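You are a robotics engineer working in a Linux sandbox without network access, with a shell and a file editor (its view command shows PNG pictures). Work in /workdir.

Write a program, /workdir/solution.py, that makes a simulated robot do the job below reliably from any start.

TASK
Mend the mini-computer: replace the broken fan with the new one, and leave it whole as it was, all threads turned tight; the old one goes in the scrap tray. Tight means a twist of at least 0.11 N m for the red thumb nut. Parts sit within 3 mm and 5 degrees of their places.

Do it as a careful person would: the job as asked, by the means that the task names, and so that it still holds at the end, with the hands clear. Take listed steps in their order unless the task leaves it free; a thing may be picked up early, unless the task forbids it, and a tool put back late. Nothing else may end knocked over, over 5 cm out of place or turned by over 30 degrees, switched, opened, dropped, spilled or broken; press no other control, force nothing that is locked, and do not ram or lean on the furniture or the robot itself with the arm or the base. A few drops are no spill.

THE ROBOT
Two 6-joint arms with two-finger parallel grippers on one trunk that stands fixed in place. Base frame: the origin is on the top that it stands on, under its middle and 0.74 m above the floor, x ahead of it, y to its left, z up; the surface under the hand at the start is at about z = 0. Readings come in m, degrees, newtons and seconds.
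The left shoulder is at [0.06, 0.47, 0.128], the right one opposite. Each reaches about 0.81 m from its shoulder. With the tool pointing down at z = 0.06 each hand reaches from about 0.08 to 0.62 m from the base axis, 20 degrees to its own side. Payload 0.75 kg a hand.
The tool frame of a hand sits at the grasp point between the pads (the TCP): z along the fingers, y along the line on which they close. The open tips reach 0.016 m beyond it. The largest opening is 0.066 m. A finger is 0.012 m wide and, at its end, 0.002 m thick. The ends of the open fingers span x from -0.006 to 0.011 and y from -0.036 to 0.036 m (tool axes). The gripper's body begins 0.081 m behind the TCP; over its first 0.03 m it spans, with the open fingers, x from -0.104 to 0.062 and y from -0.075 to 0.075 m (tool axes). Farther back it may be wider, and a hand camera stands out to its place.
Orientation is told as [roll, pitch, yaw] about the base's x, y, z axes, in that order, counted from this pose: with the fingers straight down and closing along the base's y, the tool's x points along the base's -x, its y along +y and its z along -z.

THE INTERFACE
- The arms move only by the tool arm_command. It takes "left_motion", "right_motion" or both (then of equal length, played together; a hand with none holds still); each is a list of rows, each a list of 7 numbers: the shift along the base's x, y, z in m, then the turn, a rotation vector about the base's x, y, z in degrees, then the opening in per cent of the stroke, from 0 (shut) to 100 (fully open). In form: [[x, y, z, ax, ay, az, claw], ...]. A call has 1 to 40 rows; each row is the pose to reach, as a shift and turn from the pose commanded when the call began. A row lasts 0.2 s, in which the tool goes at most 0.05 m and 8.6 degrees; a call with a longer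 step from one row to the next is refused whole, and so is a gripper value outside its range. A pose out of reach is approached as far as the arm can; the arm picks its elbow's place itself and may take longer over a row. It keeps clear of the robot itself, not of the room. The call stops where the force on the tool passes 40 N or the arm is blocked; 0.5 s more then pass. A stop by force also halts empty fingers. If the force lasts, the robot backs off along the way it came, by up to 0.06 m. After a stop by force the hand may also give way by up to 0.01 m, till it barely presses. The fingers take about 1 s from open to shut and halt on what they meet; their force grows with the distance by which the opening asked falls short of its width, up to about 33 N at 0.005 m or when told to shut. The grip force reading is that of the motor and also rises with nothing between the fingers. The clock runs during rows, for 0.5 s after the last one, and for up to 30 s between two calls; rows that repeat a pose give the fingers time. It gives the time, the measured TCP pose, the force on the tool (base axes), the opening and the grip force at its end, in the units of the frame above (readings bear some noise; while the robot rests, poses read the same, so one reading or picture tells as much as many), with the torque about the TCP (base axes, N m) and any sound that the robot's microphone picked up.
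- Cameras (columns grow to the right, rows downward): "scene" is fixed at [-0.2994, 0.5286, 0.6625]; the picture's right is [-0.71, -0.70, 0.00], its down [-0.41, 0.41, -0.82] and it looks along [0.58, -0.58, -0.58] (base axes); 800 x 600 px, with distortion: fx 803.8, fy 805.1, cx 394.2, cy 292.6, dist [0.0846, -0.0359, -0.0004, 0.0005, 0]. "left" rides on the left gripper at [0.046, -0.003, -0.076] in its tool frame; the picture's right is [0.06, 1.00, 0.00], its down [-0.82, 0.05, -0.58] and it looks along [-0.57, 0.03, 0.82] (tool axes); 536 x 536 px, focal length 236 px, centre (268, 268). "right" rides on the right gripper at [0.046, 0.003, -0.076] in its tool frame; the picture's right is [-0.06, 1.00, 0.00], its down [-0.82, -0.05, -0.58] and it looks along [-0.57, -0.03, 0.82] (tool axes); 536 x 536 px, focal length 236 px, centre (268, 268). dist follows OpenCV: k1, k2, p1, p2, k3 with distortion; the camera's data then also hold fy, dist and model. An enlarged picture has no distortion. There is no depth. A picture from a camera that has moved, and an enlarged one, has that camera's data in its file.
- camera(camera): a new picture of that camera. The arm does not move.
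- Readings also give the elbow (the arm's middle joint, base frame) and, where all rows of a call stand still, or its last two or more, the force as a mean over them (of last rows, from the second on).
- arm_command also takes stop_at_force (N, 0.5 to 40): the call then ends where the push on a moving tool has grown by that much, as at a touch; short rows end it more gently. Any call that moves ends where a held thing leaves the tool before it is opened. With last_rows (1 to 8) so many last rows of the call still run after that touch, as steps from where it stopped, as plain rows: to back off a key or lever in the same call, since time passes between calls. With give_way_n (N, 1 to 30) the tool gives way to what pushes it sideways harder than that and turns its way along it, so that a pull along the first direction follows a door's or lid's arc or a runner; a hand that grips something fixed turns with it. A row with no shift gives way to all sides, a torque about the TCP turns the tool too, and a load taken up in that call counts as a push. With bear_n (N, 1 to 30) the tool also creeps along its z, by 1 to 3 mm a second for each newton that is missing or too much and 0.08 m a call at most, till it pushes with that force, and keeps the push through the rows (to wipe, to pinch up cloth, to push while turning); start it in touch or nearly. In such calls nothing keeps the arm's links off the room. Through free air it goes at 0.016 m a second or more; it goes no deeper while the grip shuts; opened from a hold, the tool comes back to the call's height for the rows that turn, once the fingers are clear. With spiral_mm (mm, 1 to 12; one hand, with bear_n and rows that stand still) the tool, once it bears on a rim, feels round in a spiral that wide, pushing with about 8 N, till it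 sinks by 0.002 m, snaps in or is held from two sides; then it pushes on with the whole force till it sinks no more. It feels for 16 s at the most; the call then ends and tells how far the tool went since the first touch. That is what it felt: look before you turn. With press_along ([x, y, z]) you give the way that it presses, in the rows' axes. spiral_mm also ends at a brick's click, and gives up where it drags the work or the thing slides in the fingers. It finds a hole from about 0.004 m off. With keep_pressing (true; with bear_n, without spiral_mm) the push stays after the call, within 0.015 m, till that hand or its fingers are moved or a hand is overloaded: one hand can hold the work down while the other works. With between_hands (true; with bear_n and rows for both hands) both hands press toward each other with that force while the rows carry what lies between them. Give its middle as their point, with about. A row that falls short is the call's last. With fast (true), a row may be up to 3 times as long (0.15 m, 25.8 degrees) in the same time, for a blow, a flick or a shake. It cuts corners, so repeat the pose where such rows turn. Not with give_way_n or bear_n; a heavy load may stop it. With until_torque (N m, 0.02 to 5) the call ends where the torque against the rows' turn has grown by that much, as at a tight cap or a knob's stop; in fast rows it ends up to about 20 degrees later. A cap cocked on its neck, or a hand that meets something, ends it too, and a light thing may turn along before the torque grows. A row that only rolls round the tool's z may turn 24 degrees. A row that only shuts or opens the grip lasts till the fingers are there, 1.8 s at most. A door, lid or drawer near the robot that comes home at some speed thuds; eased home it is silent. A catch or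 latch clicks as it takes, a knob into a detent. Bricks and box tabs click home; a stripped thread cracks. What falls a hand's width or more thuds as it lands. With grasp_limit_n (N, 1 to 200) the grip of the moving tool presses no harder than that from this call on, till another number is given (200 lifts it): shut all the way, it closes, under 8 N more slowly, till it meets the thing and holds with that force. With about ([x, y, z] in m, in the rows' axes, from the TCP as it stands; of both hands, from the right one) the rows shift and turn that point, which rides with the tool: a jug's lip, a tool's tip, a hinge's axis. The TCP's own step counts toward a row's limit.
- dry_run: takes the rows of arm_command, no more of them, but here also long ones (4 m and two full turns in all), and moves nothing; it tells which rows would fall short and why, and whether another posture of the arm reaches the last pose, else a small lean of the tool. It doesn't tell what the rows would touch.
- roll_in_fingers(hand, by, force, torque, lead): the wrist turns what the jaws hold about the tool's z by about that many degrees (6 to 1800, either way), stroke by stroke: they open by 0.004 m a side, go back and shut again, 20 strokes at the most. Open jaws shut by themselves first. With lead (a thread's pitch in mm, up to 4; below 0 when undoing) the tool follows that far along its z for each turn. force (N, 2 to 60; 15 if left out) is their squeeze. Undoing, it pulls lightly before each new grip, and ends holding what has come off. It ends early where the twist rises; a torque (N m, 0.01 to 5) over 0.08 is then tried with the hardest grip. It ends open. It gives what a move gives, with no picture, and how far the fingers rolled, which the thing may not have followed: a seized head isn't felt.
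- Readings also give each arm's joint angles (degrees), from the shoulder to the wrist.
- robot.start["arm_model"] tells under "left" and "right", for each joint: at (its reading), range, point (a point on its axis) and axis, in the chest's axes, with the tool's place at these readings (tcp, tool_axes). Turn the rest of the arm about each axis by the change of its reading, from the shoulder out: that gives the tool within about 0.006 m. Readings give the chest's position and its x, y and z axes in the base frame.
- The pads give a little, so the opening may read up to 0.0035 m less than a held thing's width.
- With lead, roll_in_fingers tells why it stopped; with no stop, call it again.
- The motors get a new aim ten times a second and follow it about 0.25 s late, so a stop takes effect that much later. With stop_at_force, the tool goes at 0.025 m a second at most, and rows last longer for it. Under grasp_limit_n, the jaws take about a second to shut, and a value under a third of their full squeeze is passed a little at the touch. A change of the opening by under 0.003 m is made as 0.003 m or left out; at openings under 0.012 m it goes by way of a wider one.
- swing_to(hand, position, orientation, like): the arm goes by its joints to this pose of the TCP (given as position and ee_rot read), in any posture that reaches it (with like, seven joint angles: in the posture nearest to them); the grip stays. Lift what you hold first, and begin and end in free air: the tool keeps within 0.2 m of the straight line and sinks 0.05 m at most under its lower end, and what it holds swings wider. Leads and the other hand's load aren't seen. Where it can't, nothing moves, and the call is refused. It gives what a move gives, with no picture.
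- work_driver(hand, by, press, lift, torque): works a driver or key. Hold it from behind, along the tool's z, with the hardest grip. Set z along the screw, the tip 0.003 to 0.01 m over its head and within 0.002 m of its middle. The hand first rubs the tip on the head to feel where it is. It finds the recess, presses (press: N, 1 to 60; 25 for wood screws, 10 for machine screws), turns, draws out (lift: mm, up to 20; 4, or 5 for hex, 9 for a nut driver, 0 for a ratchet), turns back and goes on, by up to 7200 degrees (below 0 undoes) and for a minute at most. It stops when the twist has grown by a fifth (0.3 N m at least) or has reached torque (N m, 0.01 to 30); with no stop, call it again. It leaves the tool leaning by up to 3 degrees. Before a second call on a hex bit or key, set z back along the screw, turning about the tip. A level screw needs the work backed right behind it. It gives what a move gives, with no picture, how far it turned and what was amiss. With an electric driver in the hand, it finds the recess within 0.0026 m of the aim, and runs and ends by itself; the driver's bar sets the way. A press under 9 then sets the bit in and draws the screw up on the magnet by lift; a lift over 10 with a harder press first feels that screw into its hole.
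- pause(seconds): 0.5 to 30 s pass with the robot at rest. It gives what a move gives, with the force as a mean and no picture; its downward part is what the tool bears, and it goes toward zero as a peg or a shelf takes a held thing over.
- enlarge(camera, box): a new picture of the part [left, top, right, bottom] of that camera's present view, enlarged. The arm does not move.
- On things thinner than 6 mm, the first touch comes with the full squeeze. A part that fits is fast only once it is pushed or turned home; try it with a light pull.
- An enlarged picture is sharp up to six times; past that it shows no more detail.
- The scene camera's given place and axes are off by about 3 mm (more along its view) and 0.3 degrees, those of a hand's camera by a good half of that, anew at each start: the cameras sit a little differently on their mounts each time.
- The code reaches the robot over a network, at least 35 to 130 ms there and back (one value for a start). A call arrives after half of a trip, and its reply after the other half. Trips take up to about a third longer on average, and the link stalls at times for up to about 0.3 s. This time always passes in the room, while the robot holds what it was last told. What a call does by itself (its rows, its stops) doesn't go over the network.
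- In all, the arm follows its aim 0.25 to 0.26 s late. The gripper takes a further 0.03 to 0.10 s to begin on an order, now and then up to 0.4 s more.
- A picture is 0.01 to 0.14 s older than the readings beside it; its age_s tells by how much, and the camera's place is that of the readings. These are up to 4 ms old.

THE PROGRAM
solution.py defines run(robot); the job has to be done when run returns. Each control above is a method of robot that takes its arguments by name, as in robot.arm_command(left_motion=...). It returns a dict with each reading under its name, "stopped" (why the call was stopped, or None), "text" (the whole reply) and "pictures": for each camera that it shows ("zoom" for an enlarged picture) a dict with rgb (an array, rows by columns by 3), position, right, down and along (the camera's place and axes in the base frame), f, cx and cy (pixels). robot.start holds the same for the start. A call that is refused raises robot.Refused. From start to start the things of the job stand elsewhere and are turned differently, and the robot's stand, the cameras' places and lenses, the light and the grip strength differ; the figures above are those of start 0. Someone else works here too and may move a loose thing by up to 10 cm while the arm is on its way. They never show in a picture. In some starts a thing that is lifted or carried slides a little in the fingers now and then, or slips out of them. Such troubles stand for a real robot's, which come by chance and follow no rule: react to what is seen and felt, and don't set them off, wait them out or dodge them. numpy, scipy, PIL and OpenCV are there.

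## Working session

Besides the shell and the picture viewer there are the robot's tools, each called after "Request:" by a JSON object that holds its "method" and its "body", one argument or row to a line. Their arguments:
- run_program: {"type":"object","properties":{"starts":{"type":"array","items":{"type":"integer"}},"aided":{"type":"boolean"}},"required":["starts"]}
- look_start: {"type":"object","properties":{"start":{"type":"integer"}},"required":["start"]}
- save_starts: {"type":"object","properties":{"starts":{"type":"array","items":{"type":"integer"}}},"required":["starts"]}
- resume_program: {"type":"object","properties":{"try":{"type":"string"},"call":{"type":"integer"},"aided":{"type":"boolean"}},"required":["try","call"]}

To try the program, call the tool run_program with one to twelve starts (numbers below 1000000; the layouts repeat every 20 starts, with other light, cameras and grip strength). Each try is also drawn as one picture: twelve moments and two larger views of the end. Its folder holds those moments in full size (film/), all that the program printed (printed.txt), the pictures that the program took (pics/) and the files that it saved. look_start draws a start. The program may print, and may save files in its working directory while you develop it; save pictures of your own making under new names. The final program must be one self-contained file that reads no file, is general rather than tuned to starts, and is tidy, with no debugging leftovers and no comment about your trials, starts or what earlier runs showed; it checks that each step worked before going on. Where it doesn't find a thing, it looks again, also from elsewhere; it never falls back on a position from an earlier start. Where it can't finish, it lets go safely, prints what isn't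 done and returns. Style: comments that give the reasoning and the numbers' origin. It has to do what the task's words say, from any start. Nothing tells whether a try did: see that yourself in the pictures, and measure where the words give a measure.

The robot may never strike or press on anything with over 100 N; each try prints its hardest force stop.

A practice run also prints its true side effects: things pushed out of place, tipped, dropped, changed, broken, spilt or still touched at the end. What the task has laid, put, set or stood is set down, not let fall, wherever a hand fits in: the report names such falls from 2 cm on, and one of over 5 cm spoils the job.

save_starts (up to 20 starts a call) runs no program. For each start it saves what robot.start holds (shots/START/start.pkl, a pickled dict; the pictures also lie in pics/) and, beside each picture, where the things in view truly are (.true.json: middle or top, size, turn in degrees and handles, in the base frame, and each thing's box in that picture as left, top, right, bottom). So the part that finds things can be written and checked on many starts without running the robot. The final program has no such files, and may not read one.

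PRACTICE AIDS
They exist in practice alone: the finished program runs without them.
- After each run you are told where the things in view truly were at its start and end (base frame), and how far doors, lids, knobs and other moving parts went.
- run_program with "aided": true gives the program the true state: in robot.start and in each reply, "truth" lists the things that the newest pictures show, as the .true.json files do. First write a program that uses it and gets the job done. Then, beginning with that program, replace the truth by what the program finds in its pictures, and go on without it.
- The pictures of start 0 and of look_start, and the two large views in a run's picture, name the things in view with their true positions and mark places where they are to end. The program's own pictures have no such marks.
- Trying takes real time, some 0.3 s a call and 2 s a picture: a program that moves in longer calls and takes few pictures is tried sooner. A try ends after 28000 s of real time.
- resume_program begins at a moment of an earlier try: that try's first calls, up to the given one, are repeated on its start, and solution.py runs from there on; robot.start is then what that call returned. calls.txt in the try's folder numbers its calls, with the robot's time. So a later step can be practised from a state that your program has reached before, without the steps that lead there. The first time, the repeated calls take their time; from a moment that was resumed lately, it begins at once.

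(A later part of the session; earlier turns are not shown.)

View /workdir/w/o.png

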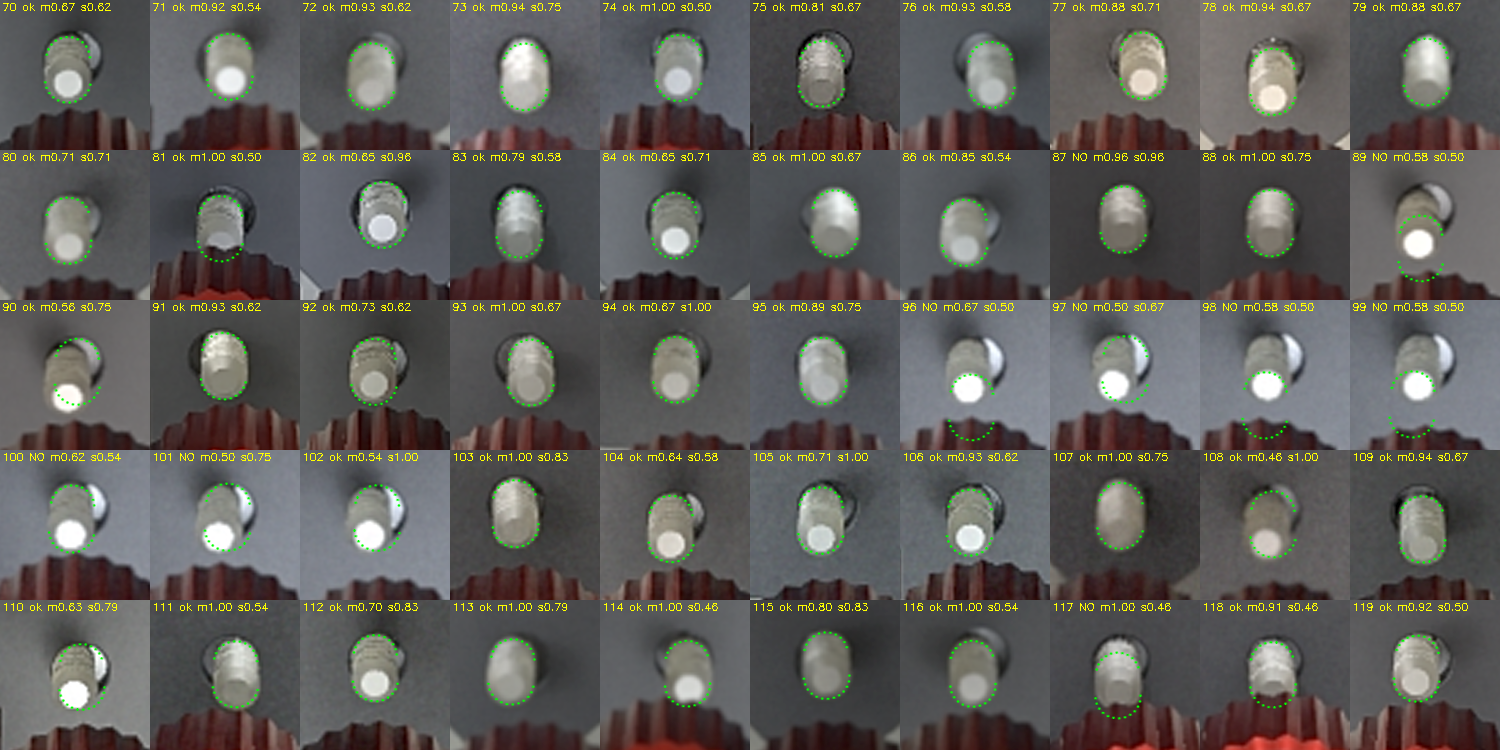

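```bash
cd /workdir; cat src/20_vision.py
```

```text
# ---------------------------------------------------------------- fitting shapes to pictures

# How red, green and blue change on crossing an edge outward. Changes are taken as shares of the
# local value, which makes them independent of the light and of the camera's colour cast.
LIGHTER = np.array([1, 1, 1]) / 3
REDDER = np.array([1.0, -0.5, -0.5])
BLUER = np.array([-1.0, 0.0, 1.0])
WARMER = np.array([1.0, 0.0, 0.0])
ANY = np.zeros(3)


class Edges:
    """Points along the edges of a shape, in its own frame.

    out points across the edge, tone says how the colour changes that way, and drop is the height
    of the wall under the edge: where that wall faces the camera, its foot is the outline."""

    def __init__(self, point, out, tone, drop=0.0, along=None):
        self.point, self.out = np.array(point, float), np.array(out, float)
        self.tone = np.broadcast_to(tone, self.point.shape)
        self.drop = np.broadcast_to(drop, len(self.point))
        self.along = np.cross(UP, self.out) if along is None else np.array(along, float)

    def __add__(self, other):
        return Edges(*(np.concatenate([getattr(self, k), getattr(other, k)])
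                       for k in ("point", "out", "tone", "drop", "along")))

    def __getitem__(self, which):
        return Edges(self.point[which], self.out[which], self.tone[which], self.drop[which], self.along[which])

    def seen_from(self, eye):
        """The points that show from there, with their directions out and along, and their tones."""
        facing = ((eye - self.point) * self.out).sum(1) > 0
        return self.point - (facing * self.drop)[:, None] * UP, self.out, self.along, self.tone


class Aspects:
    """Edges that change with the angle between a thing's axis and the line of sight.

    table holds them for equal shares of 0 to 180 degrees. Those of a round thing are given as
    seen from its x side, and are turned toward the eye."""

    def __init__(self, table, is_round=False):
        self.table, self.is_round = table, is_round

    def __add__(self, other):
        return Aspects([a + b for a, b in zip(self.table, other.table)], self.is_round)

    def __getitem__(self, which):
        return Aspects([edges[which] for edges in self.table], self.is_round)

    def seen_from(self, eye):
        x, y, z = eye - 7 * MM * UP
        edges = self.table[int(np.arctan2(np.hypot(x, y), z) / np.pi * (len(self.table) - 1e-9))]
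        if not self.is_round:
            return edges.seen_from(eye)
        turn = spun(np.degrees(np.arctan2(y, x)))[:3, :3].T
        return edges.point @ turn, edges.out @ turn, edges.along @ turn, edges.tone


def rectangle(half, z, tone, drop=0.0, corner=1.5, n=30):
    """The four sides of a rectangle (mm), without its corners."""
    point, out = [], []
    for o in np.array([[1, 0, 0], [0, 1, 0], [-1, 0, 0], [0, -1, 0]]):
        reach, length = np.broadcast_to(half, 2)[::1 if o[0] else -1]
        s = np.linspace(-1, 1, n)[:, None] * (length - corner)
        point += list(o * reach + s * np.cross(UP, o) + z * UP)
        out += [o] * n
    return Edges(np.array(point) * MM, out, tone, drop * MM)


def circle(radius, z, tone, drop=0.0, at=(0, 0), n=48):
    a = (np.arange(n) + 0.5) * 2 * np.pi / n
    out = np.c_[np.cos(a), np.sin(a), 0 * a]
    return Edges((out * radius + [*at, z]) * MM, out, tone, drop * MM)


# Points on a fan's blades.
BLADES = (circle(13, 8, ANY, n=24) + circle(18, 8, ANY, n=24)).point


class View:
    """A picture with its camera's pose; hidden marks the pixels that the robot itself covers."""

    def __init__(self, picture, camera_pose=None):
        self.data = picture
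        self.pose = self.told_pose(picture) if camera_pose is None else camera_pose
        self.smooth = cv2.GaussianBlur(picture["rgb"].astype(np.float32) + 12, (0, 0), 0.7)
        self.size = np.array(self.smooth.shape[1::-1])
        self.hidden = np.zeros(self.smooth.shape[:2], np.uint8)
        self.focal = np.array([picture["f"], picture.get("fy", picture["f"])])
        self.centre = np.array([picture["cx"], picture["cy"]]) - 0.5
        self.blurred = {}

    @staticmethod
    def told_pose(picture):
        return from_axes([picture[k] for k in ("right", "down", "along")], picture["position"])

    def project(self, points):
        p = (points - self.pose[:3, 3]) @ self.pose[:3, :3]
        x = p[..., :2] / np.maximum(p[..., 2:], 0.004)
        if self.data.get("dist") is not None:
            k1, k2 = self.data["dist"][:2]
            r2 = np.minimum((x ** 2).sum(-1, keepdims=True), 1.0)
            x = x * (1 + k1 * r2 + k2 * r2 ** 2)
        return x * self.focal + self.centre

    def bench_points(self):
        """Where each pixel's line of sight meets the bench top."""
        x = (np.indices(self.size).T - self.centre) / self.focal
        way = np.dstack([x, np.ones(x.shape[:2])]) @ self.pose[:3, :3].T
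        return self.pose[:3, 3] - way * self.pose[2, 3] / np.minimum(way[..., 2:], -0.1)

    def pixel_size(self, point):
        return norm(point - self.pose[:3, 3]) / self.focal[0]

    def hide(self, points, margin=2):
        """Mark the convex body with these corners as covering what lies behind it."""
        hull = cv2.convexHull(np.round(self.project(points)).astype(np.int32))
        cv2.fillConvexPoly(self.hidden, hull, 1)
        cv2.polylines(self.hidden, [hull], True, 1, 2 * margin + 1)

    def simplified(self, shape, T):
        """This view without the stripes of a shape at about T. The dark gaps of a grille are closed.
        For a knurled red thing the first channel tells only what is red, and the others the light."""
        if not (shape.stripes or shape.red):
            return self
        view = copy.copy(self)
        view.blurred = {}
        if shape.red:
            red, green = self.smooth[..., :1], self.smooth[..., 1:2]
            view.smooth = np.dstack([1 + np.clip(4 * (red - green) / (red + green) - 0.3, 0, 1), red, red])
        else:
            middle, beside = self.project(apply(T, [(0, 0, shape.top), (shape.stripes, 0, shape.top)]))
            size = 2 * int(min(norm(beside - middle), 40) / 2) + 3
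            view.smooth = cv2.morphologyEx(self.smooth, cv2.MORPH_CLOSE,
                                           cv2.getStructuringElement(cv2.MORPH_ELLIPSE, (size, size)))
        return view

    def index(self, uv):
        """The flat index of the nearest pixels, and whether these show the room."""
        ij = np.round(uv).astype(int)
        inside = ((ij >= 2) & (ij < self.size - 2)).all(-1)
        k = np.where(inside, ij[..., 1] * self.size[0] + ij[..., 0], 0)
        return k, inside & (self.hidden.ravel()[k] == 0)

    def slopes(self, blur):
        """The colour steps to the right and downward, spread over about blur pixels. Gentle
        slopes, such as the rim of a shadow, are left out."""
        sigma = 1.4 ** round(np.log(np.clip(blur, 0.7, 25)) / np.log(1.4))
        if sigma not in self.blurred:
            du, dv = (cv2.Sobel(np.log(self.smooth), -1, *d) / 8 for d in ((1, 0), (0, 1)))
            steep = (du ** 2 + dv ** 2).mean(-1, keepdims=True)
            keep = steep / (steep + 0.015 ** 2) * (self.hidden[..., None] == 0)
            self.blurred[sigma] = [cv2.GaussianBlur(d * keep, (0, 0), sigma).reshape(-1, 3)
                                   * 2.5 * np.hypot(sigma, 1) for d in (du, dv)]
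        return self.blurred[sigma]

    def crossing(self, edges, T):
        """The edge points of a shape at T, their pixels, their directions across and along, and their tones."""
        points, out, along, tone = edges.seen_from(apply(inv(T), self.pose[:3, 3]))
        uv, out, along = self.project(apply(T, [points, points + 1e-4 * out, points + 1e-4 * along]))
        along = (along - uv) / (norm(along - uv, axis=1, keepdims=True) + 1e-12)
        across = along[:, ::-1] * [1, -1]
        return points, uv, across * np.sign(((out - uv) * across).sum(1))[:, None], along, tone

    def steepness(self, T):
        """The cosine of the angle between the z axis of T and the way from it to the camera."""
        sight = self.pose[:3, 3] - T[:3, 3]
        return T[:3, 2] @ sight / norm(sight)


def strength(change, tone):
    """How strongly these colour changes go the expected way."""
    return np.where(tone.any(-1), (change * tone).sum(-1), norm(change, axis=-1) / np.sqrt(3))


def search(view, edges, poses, shifts, blur):
    """Scores (0 to 1) of a shape at each of the poses, shifted by each of the shifts.

    blur (m) is how far off an edge may be and still count. What is hidden scores a little, so
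    that a part half behind a finger is still found, but one wholly hidden is not."""
    middle = pose(shifts.mean(0))
    du, dv = view.slopes(blur / view.pixel_size((middle @ poses[0])[:3, 3]))
    scores = []
    for T in poses:
        points, _, across, along, tone = view.crossing(edges, middle @ T)
        k, seen = view.index(view.project(apply(T, points) + shifts[:, None]))
        right, down = du[k], dv[k]
        # A change along the edge counts against it, or any busy patch would score well.
        s, against = (strength(right * way[:, :1] + down * way[:, 1:], tone) for way in (across, along))
        s -= abs(against)
        scores.append(np.where(seen, np.maximum(s / (abs(s) + 0.15), -0.3), 0.12).mean(1))
    return np.array(scores)


class Fit:
    """A shape's pose, the share of its visible edge points that lie on edges in the picture,
    the share that is visible, and the pose's covariance (shift and turn in base axes)."""

    def __init__(self, T, match, shown, spread):
        self.pose, self.match, self.shown, self.spread = T, match, shown, spread

    def worth(self):
        return self.match * min(self.shown, 0.6)


def refine(view, edges, T, reach, doubt, start=None):
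    """Pull a shape at about T onto the edges in the picture.

    reach (m) is how far to look for them at first; doubt holds the six standard deviations of T
    (m, degrees), which keep what the picture can't tell where it was."""
    prior, start = np.diag(1 / np.square(doubt)), T if start is None else start
    unit = np.array([1e-5] * 3 + [1e-2] * 3)
    span = float(np.clip(reach / view.pixel_size(T[:3, 3]), 3, 40))
    # The mean of three lines across an edge, 0.7 mm apart, evens out a nut's knurls.
    beside = max(1.5, 0.7 * MM / view.pixel_size(T[:3, 3]))
    for span in [span * 0.55 ** i for i in range(8) if span * 0.55 ** i > 2.6] + [2.5, 2.0]:
        points, uv, across, along, tone = view.crossing(edges, T)
        steps = np.arange(-np.ceil(span) - 1.5, np.ceil(span) + 1.6, 0.5)
        line = uv[:, None] + steps[:, None] * across[:, None]
        profile = np.mean([cv2.remap(view.smooth, (line + k * along[:, None]).astype(np.float32), None,
                                     cv2.INTER_LINEAR, borderMode=cv2.BORDER_REPLICATE)
                           for k in (-beside, 0, beside)], axis=0)
        change = (profile[:, 4:] - profile[:, :-4]) / profile.mean(1, keepdims=True)
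        s = strength(change, tone[:, None])
        steps = steps[2:-2]
        peak = (s[:, 1:-1] >= s[:, :-2]) & (s[:, 1:-1] >= s[:, 2:]) & (s[:, 1:-1] > 0.04)
        rank = peak * np.sqrt(abs(s[:, 1:-1])) * np.exp(-0.5 * (steps[1:-1] / span) ** 2)
        row, i = np.arange(len(uv)), rank.argmax(1) + 1
        a, b, c = s[row, i - 1], s[row, i], s[row, i + 1]
        offset = steps[i] + 0.25 * (a - c) / np.minimum(a - 2 * b + c, -1e-6) * peak.any(1)
        found = uv + offset[:, None] * across
        seen = view.index(uv)[1]
        good = seen & view.index(found)[1] & peak.any(1)

        def miss(T):
            return ((view.project(apply(T, points)) - found) * across).sum(1)

        for k in range(5):
            r = miss(T)
            J = np.array([miss(moved(T, d)) - r for d in np.diag(unit)]).T / unit
            scale = max(0.6, span * 0.6 ** (k + 1))
            w = good / (1 + (r / scale) ** 2) ** 2 / scale ** 2
            information = J.T @ (J * w[:, None]) + prior
            T = moved(T, -np.linalg.solve(information, J.T @ (w * r) + prior @ gap(start, T)))
    on_edge = good & (abs(miss(T)) < max(0.8, 0.25 * MM / view.pixel_size(T[:3, 3])))
    return Fit(T, on_edge.sum() / max(seen.sum(), 1), seen.mean(), inv(information))


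def fit_shape(view, shape, T, reach, doubt, start=None):
    """refine with all of a shape's edges. The two fans differ mainly in the colour of their blades."""
    fit = refine(view.simplified(shape, T) if shape.red else view, shape.edges, T, reach, doubt, start)
    if shape.period and abs(view.steepness(fit.pose)) < 0.3:
        # Seen on edge, a flat thing would match any straight line.
        fit.match /= 2
    if shape.blue is not None:
        k, seen = view.index(view.project(apply(fit.pose, BLADES)))
        red, _, blue = view.smooth.reshape(-1, 3)[k[seen]].T
        if seen.any() and (np.median((blue - red) / (blue + red)) > 0.16) != shape.blue:
            fit.match /= 2
    return fit


def sweep(view, edges, poses, radius, step, each):
    """The best places for a shape's edges in any of the poses, shifted by up to radius.

    Perspective changes its look from place to place, so a wide search goes tile by tile; each
    tile gives so many places. They come as (score, pose), the best first."""
    cells = int(radius / step + 0.5)
    grid = np.mgrid[-cells:cells + 1, -cells:cells + 1, 0:1].reshape(3, -1).T
    grid = grid[norm(grid, axis=1) <= cells + 0.5]
    grid = grid[view.index(view.project(poses[0][:3, 3] + grid * step))[1] | (cells < 20)]
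    tiles, axes, found = np.round(grid / 21), np.array(poses)[:, :3, :3], []
    for tile in np.unique(tiles, axis=0):
        shifts = grid[(tiles == tile).all(1)] * step
        scores = search(view, edges[::2], poses, shifts, 0.7 * step)
        for _ in range(each):
            i, j = np.unravel_index(scores.argmax(), scores.shape)
            found.append((scores[i, j], pose(shifts[j]) @ poses[i]))
            alike = (axes * axes[i]).sum((1, 2)) > 1 + 2 * np.cos(np.radians(30))
            scores[np.ix_(alike, norm(shifts - shifts[j], axis=1) < 2.5 * step)] = -1
    return sorted(found, key=lambda f: -f[0])


def locate(view, shape, guess, doubt):
    """The best fit of a shape within three times doubt (as in refine) of the guess."""
    radius, swing = 3 * max(doubt[:2]), min(3 * doubt[5], shape.period / 2)
    step = np.clip(radius / 40, shape.grain, 1.7 * shape.grain)
    yaws = np.linspace(-swing, swing, 2 * int(swing / np.degrees(step / shape.radius) + 0.5) + 1)
    coarse = view.simplified(shape, guess)
    found = sweep(coarse, shape.outline, [guess @ spun(a) for a in yaws], radius, step, 2)
    fits = [fit_shape(view, shape, guess, 0.6 * MM, doubt)] if radius < 0.03 else []
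    for score, T in found[:6]:
        for reach in (1.5 * step + doubt[2], 0.7 * step) * int(score > 0.7 * found[0][0]):
            rough = refine(coarse, shape.outline, T, reach, doubt)
            fits.append(fit_shape(view, shape, rough.pose, 0.6 * MM, doubt, T))
    best = max(fits or [Fit(guess, 0.0, 0.0, np.eye(6))], key=Fit.worth)
    # A fit may have caught only some of its edges. Its neighbours are tried: nearer or farther,
    # aside, tilted, turned, and one stripe on.
    sight = best.pose[:3, 3] - view.pose[:3, 3]
    hops = np.diag(np.minimum(1.5 * np.array(doubt), [1.5 * MM, 1.5 * MM, 3 * MM, 3, 3, 4]))
    hops[2, :2] = sight[:2] / sight[2] * hops[2, 2]
    if shape.stripes:
        hops = np.vstack([hops, np.r_[shape.stripes * best.pose[:3, 0], 0, 0, 0]])
    for _ in range(3):
        if best.match > 0.9 or best.match < 0.15:
            break
        start = moved(best.pose, np.r_[0, 0, gap(best.pose, guess)[2:5], 0])
        hop = max((fit_shape(view, shape, moved(best.pose, h), 1.5 * MM, doubt, start)
                   for h in (*hops, *-hops)), key=Fit.worth)
        if hop.worth() < 1.03 * best.worth():
            break
        best = hop
    return best


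def fallen_poses(view, shape, point):
    """The poses, apart from its yaw, in which a shape may be seen at point, or a little nearer or
    farther. Without rests, a flat thing may lean anyhow, but is only told while a face shows well."""
    sight = view.pose[:3, 3] - point
    if shape.rests:
        turns = [rest @ pose((0, 0, -shape.top / 2)) for rest in shape.rests]
    else:
        facing = pose(turn=np.cross(UP, sight) * np.degrees(np.arccos(sight[2] / norm(sight))) / norm(sight[:2]))
        faces = [pose((0, 0, -shape.top))] + [UPSIDE_DOWN] * isinstance(shape.core, Aspects)
        # A circle looks the same at opposite slants, so half of the ways round are enough.
        turns = [facing @ spun(way) @ pose(turn=(slant, 0, 0)) @ face for face in faces
                 for slant, n in ((0, 1), (35, 4), (52, 6), (64, 8)) for way in np.arange(n) * 180 / n]
    return [pose(point + nearer * sight) @ turn for nearer in (0, -0.13, 0.13) for turn in turns]


def locate_askew(view, shape, point, radius):
    """The best fit of a shape that lies anyhow within radius of point. Its round core is sought
    first, which tells its place and slant; only then is its yaw tried."""
    coarse, step = view.simplified(shape, pose(point)), 2 * MM
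    doubt = [0.01] * 3 + [10 if shape.period else 2] * 2 + [10]
    yaws = [0] if shape.rests else range(0, shape.period, 10)
    cores = [refine(coarse, shape.core, T, reach, doubt) for reach in (step, 2 * step) for _, T
             in sweep(coarse, shape.core, fallen_poses(view, shape, point), radius, step, 8)[:20]]
    starts, fits = [], [Fit(pose(point), 0.0, 0.0, np.eye(6))]
    for core in sorted(cores, key=Fit.worth, reverse=True):
        T = core.pose
        if len(starts) < 8 and all(apart(T, S) > 5 * MM or T[:3, 2] @ S[:3, 2] < 0.97 for S in starts):
            starts.append(T)
            if not shape.rests:
                middle = apply(T, view.crossing(shape.core, T)[0].mean(0))
                sight = view.pose[:3, 3] - middle
                starts.append(pose(middle, 180 * sight / norm(sight)) @ pose(-middle) @ T)
    for T in starts:
        for yaw in yaws:
            rough = refine(coarse, shape.outline, T @ spun(yaw), max(shape.radius / 14, MM), doubt)
            fits.append(fit_shape(view, shape, rough.pose, 0.6 * MM, doubt))
    fits = sorted(fits, key=Fit.worth)[-3:]
    return max(fits + [locate(view, shape, fit.pose, np.array(doubt) * 0.3) for fit in fits], key=Fit.worth)


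def support(views, shape, T):
    """How well a shape at about T fits each of the views, the best first, where 1 stands for a sure
    fit; and its pose by those in which it fits well."""
    doubt = np.array([6 * MM] * 3 + [5 if shape.period else 1.5] * 2 + [5])
    fits = [locate(view, shape, T, doubt) for view in views]
    scores = np.array([fit.match / shape.sure * (fit.shown > 0.55 and fit.pose[:3, 2] @ T[:3, 2] > 0.93)
                       for fit in fits])
    T = fits[scores.argmax()].pose.copy()
    T[:3, 3] = np.mean([fit.pose[:3, 3] for fit, score in zip(fits, scores) if score >= 0.85 * scores.max()], 0)
    return np.sort(scores)[::-1], T
```

```bash
cd /workdir; cp -r src w/src_030 2>/dev/null; ls; wc -l src/*; cat src/25_shapes.py
```

```text
dev
pics
runs
shots
solution.py
src
start0
w
    97 src/10_geo.py
   368 src/20_vision.py
   188 src/25_shapes.py
    49 src/30_kin.py
   141 src/40_arm.py
   204 src/45_eye.py
   262 src/50_bench.py
   240 src/55_look.py
   287 src/60_handling.py
   279 src/70_job.py
  2115 total


# ---------------------------------------------------------------- the shapes (mm)

# The largest opening, and how far the finger tips reach beyond the TCP.
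STROKE, TIPS = 66 * MM, 16 * MM


def finger_edges(width):
    """The outline of both fingers as their own camera sees them, in tool axes."""
    near_tip, far_tip = np.array([8.55, -0.09, 16.2]), np.array([-1.5, 0.07, 15.5])
    back, front = np.array([12.55, -12.6, -6.75]), np.array([-17.1, -4.33, -26.75])
    point, out, along = [], [], []
    for side in np.array([[1, 1, 1], [1, -1, 1]]):
        for a, b, o, t in ((near_tip, back, (1, 0, 1), np.linspace(0.06, 0.8, 20)),
                           (near_tip, far_tip, (0, 1, 0.3), np.linspace(0.2, 0.8, 8)),
                           (far_tip, front, (0, 1, 0), np.linspace(0.05, 0.95, 30))):
            point += list(((a + t[:, None] * (b - a)) * MM - [0, width / 2, 0]) * side)
            out += [o * side] * len(t)
            along += [(b - a) * side / norm(b - a)] * len(t)
    return Edges(point, out, LIGHTER, along=along)


def finger_bodies(width):
    """Corner points of two convex bodies that cover the fingers in their own camera's picture."""
    corners = np.array([[8.6, 0, 16.2], [-1.5, 0, 15.5], [14, -12.6, -6.8], [14, -80, -6.8],
                        [-25, -6.5, -48], [-25, -80, -48]]) * MM - [0, width / 2, 0]
    return [corners, corners * [1, -1, 1]]


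def finger_points(width):
    """Points on the fingers, in tool axes. They are wedges that end 2 mm thick."""
    return np.array([(x, side * (width / 2 / MM + y), 16 - back)
                     for back in (0, 4, 8, 12, 17, 23, 30, 38, 48, 60) for side in (-1, 1)
                     for x in (-3 - 0.37 * back, 3, 10) for y in (0, 2 + 0.5 * back)]) * MM


# Points on the gripper's body, on its camera and on the wrist, in tool axes.
HAND_POINTS = np.array(
    [(x, y, z) for x in (-104, -65, -20, 20, 62) for y in (-70, -25, 25, 70) for z in (-81, -111)]
    + [(70, y, -70) for y in (-25, 25)]
    + [(x, y, z) for x in (-45, 45) for y in (-45, 45) for z in (-160, -220)]) * MM


class Shape:
    """What a thing looks like. Its origin is the middle of its underside.

    outline is searched for, detail only helps the last fit, and core is what is round of it.
    period (degrees) is the turn after which it looks the same, 0 if it is round. half and height
    give a box round it, and blocks, as (x, y, half length, half width, top), a closer model. sure
    is the match from which a fit needs no second thought; under least it is taken for chance.
    A striped patch is searched for by its outline, with the gaps closed, or the fit would lock on
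    to the wrong stripe. rests are the ways it can lie, if there are only a few."""

    def __init__(self, outline, detail, period, half, height, sure,
                 core=None, rests=None, blocks=None, striped=None, red=False, blue=None):
        self.outline = outline + striped if striped else outline
        self.edges = outline + detail if detail else outline
        self.core, self.rests = core or striped or outline, rests
        self.period, self.sure, self.least, self.red, self.blue = period, sure, 0.85 * sure, red, blue
        self.stripes = 4.5 * MM if striped else 0
        self.blocks = np.array(blocks or [(0, 0, *np.broadcast_to(half, 2), height)]) * MM
        self.top = self.blocks[:, 4].max()
        corners = np.array([[1, 1], [1, -1], [-1, -1], [-1, 1]]) * half
        if not period:
            corners = circle(half, 0, ANY, n=12).point[:, :2] / MM
        self.radius = norm(corners[0]) * MM
        self.body = np.array([[*c, z] for c in corners for z in (0, height)]) * MM
        self.cloud = np.mgrid[-1:1:4j, -1:1:4j, 0:1:2j].reshape(3, -1).T * self.body.max(0)
        self.grain = np.clip(self.radius / 14, 2 * MM, 4 * MM)


def walls(x, y, top):
    """The blocks of four walls, 3 mm thick, with these outer half sizes."""
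    return [block for side in (-1, 1) for block in
            ((side * (x - 1.5), 0, 1.5, y, top), (0, side * (y - 1.5), x, 1.5, top))]


def grille():
    """The lid's eleven bright bars, 1.8 mm wide and 4.5 mm apart, in a ring of 25 mm radius."""
    point, out = [], []
    for x in np.arange(-5, 6) * 4.5:
        half = np.sqrt(25 ** 2 - x ** 2)
        for side in (-1, 1):
            point += [(x + side * 0.9, y * half, 16.8) for y in (-0.6, 0.6)]
            point += [(x, side * half, 17)]
            out += [(side, 0, 0)] * 2 + [(x / 25, side * half / 25, 0)]
    return Edges(np.array(point) * MM, out, -LIGHTER)


def screw_holes(z, tone, n):
    first, *others = (circle(1.5, z, tone, at=(x, y), n=n) for x in (-20.25, 20.25) for y in (-20.25, 20.25))
    return sum(others, first)


def struts():
    """The cross under a fan, 2.1 mm wide."""
    ways = [spun(yaw) for yaw in (0, 90, 180, 270)]
    point = [apply(way, (x, side * 1.05, 0)) for way in ways for x in (4, 7.5, 14, 20) for side in (-1, 1)]
    return Edges(np.array(point) * MM, [way[:3, 1] for way in ways for _ in range(8)], ANY)


def on_side(step):
    return [spun(way) @ pose(turn=(90, 0, 0)) for way in range(0, 360, step)]


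def fan_shapes(label_tone, blue):
    """A fan as it lies level, at any slant and on its edge; and as it looks from afar, where its
    holes don't show. It is known by its hub and its screw holes, whatever it lies on."""
    label, hub = circle(8.05, 11.6, label_tone, n=32), circle(10.1, 1, -LIGHTER, n=24)
    near = Shape(rectangle(25, 12, ANY, corner=5, n=8) + label + screw_holes(12, LIGHTER, 8),
                 circle(23.3, 12, ANY, n=32), 90, 25, 12, 0.64, blue=blue)
    far = Shape(rectangle(25, 12, LIGHTER, drop=12, corner=5, n=16) + label,
                circle(23.3, 12, ANY, n=24), 90, 25, 12, 0.6, blue=blue)
    top, under = (screw_holes(z, ANY, 4) + circle(23.3, z, ANY, n=24) + rectangle(25, z, ANY, corner=5, n=4)
                  + rectangle(25, z, ANY, drop=2 * z - 12, corner=4, n=8) for z in (12, 0))
    fallen = Shape(Aspects([label + top, hub + under + struts()]), None, 90, 25, 12, 0.72,
                   core=Aspects([label if blue else label + circle(10.1, 11.6, -LIGHTER, n=24), hub]), blue=blue)
    on_edge = Shape(Aspects([rectangle(25, z, LIGHTER, drop=2 * z - 12, corner=4, n=10) for z in (12, 0)]),
                    Aspects([label, hub[::2] + struts()[::2]]), 90, 25, 12, 0.7, rests=on_side(10))
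    return [near, fallen, on_edge], far


def silhouette(rings, angle):
    """The outline of a red, convex body through these rings (radius, z), as seen from its x side
    at this angle to its axis, and a test of which points it covers."""
    frame = pose(turn=(0, angle, 0))[:3, :3]
    points = np.vstack([circle(*ring, ANY).point for ring in rings]) @ frame
    hull = points[cv2.convexHull(np.float32(points[:, :2] / MM), returnPoints=False).ravel()]
    loop = np.vstack([hull, hull[:1]])
    way = np.r_[0, np.cumsum(norm(np.diff(loop[:, :2], axis=0), axis=1))]
    point = np.array([np.interp(np.linspace(0, way[-1], 46, endpoint=False), way, c) for c in loop.T]).T
    along = (np.roll(point, -1, 0) - np.roll(point, 1, 0)) * [1, 1, 0] / MM

    def covers(others):
        return (((others @ frame)[:, None] - point) * np.cross(along, UP)).sum(-1).max(1) < 0

    return Edges(point @ frame.T, np.cross(along, UP) @ frame.T, -WARMER, along=along @ frame.T), covers


def fallen_nut_shapes():
    """A nut that stands upright, upside down, and that lies on its side. Its knurled, chamfered body
    sits on a collar. Seen along the axis, its wall mirrors the ground and isn't red."""
    outlines, holes = [], []
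    for angle in range(5, 180, 10):
        body, in_body = silhouette([(8, 3), (9.3, 4.3), (9.3, 12.7), (8, 14)], angle)
        collar, in_collar = silhouette([(6.2, 0), (6.2, 4)], angle)
        outline = body[~in_collar(body.point)] + collar[~in_body(collar.point)]
        if abs(angle - 90) > 70:
            outline = circle(9.15, 13.1 if angle < 90 else 4, -WARMER, n=44)
        outlines.append(outline)
        holes.append(circle(2.75, 14 * (angle < 90), LIGHTER - WARMER / 3,
                            n=int(24 * np.cos(np.radians(angle)) ** 2)))
    return [Shape(Aspects(outlines, True), Aspects(holes, True), 0, 9, 14, 0.7, rests=rests, red=True)
            for rests in ([np.eye(4)], [UPSIDE_DOWN], on_side(20))]


STUDS = [(58, 58), (-58, -58)]
# A nut rises by this much, in turns of 0.8 mm, before it is off its thread.
THREAD, PITCH = 5 * MM, 0.8 * MM
STUD_SHAPE = Shape(circle(2.5, 7.2, -LIGHTER, drop=7.2, n=24), None, 0, 2.5, 8, 0.5)
NUT_SHAPE = Shape(circle(8.75, 13.1, -REDDER, n=44) + circle(2.78, 14, WARMER, n=24), circle(8.2, 14, ANY, n=16),
                  0, 9, 14, 0.6)
FALLEN_NUT_SHAPES = fallen_nut_shapes()
CASE_SHAPE = Shape(
    rectangle(67, 42, LIGHTER - BLUER / 4),
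    sum((circle(5.9, 42, -LIGHTER, at=stud, n=16) for stud in STUDS), rectangle(70, 42, ANY, n=16)),
    180, 70, 53, 0.65,
    blocks=[(0, 0, 70, 70, 11), (0, 0, 28, 28, 27.5), *walls(70, 70, 42),
            *[(*stud, half, half, top) for stud in STUDS for half, top in ((6, 42), (2.5, 53))]])
LID_EDGES = rectangle(70, 3, LIGHTER - BLUER / 2, drop=3)
LID_SHAPE = Shape(LID_EDGES, grille(), 180, 70, 3, 0.8, striped=circle(24.5, 17, -LIGHTER, n=64),
                  blocks=[(0, 0, 70, 70, 3), (0, 0, 25, 25, 17)])
DUCT_FOOT, DUCT_BORE = rectangle(27.5, 5.5, ANY, drop=5.5, n=16), circle(20.9, 16.8, LIGHTER, n=32)
DUCT_RING, DUCT_MOUTH = circle(23.6, 16.8, -LIGHTER, n=24), circle(20.9, 4.2, LIGHTER, n=40)
DUCT_SHAPE = Shape(DUCT_FOOT + DUCT_BORE, DUCT_RING, 90, 27.5, 17, 0.62)
FALLEN_DUCT_SHAPE = Shape(
    Aspects([DUCT_SHAPE.edges, rectangle(27.5, 0, ANY, drop=-5.5, n=16) + DUCT_MOUTH]), None,
    90, 27.5, 17, 0.7, core=Aspects([DUCT_BORE, DUCT_MOUTH]))
# From afar only the nuts tell which of the lid's diagonals is which.
SHUT_SHAPE = Shape(sum((circle(8.6, 16.2, -REDDER, drop=13.2, at=stud, n=24) for stud in STUDS),
                       LID_EDGES), None, 180, 70, 3, 0.75)
NEW_FAN_SHAPES, FAR_NEW_FAN_SHAPE = fan_shapes(LIGHTER + BLUER / 2, True)
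OLD_FAN_SHAPES, FAR_OLD_FAN_SHAPE = fan_shapes(-LIGHTER, False)
# What stays within this box is in the tray, though it may lean on a wall.
TRAY_FLOOR, TRAY_SPACE = 4 * MM, np.array([57, 50, 40]) * MM
TRAY_SHAPE = Shape(rectangle((54.5, 47), 26, -REDDER, drop=21.5, corner=12), None,
                   180, (55, 47.5), 26, 0.8, blocks=[(0, 0, 55, 47.5, 4), *walls(55, 47.5, 26)])
```

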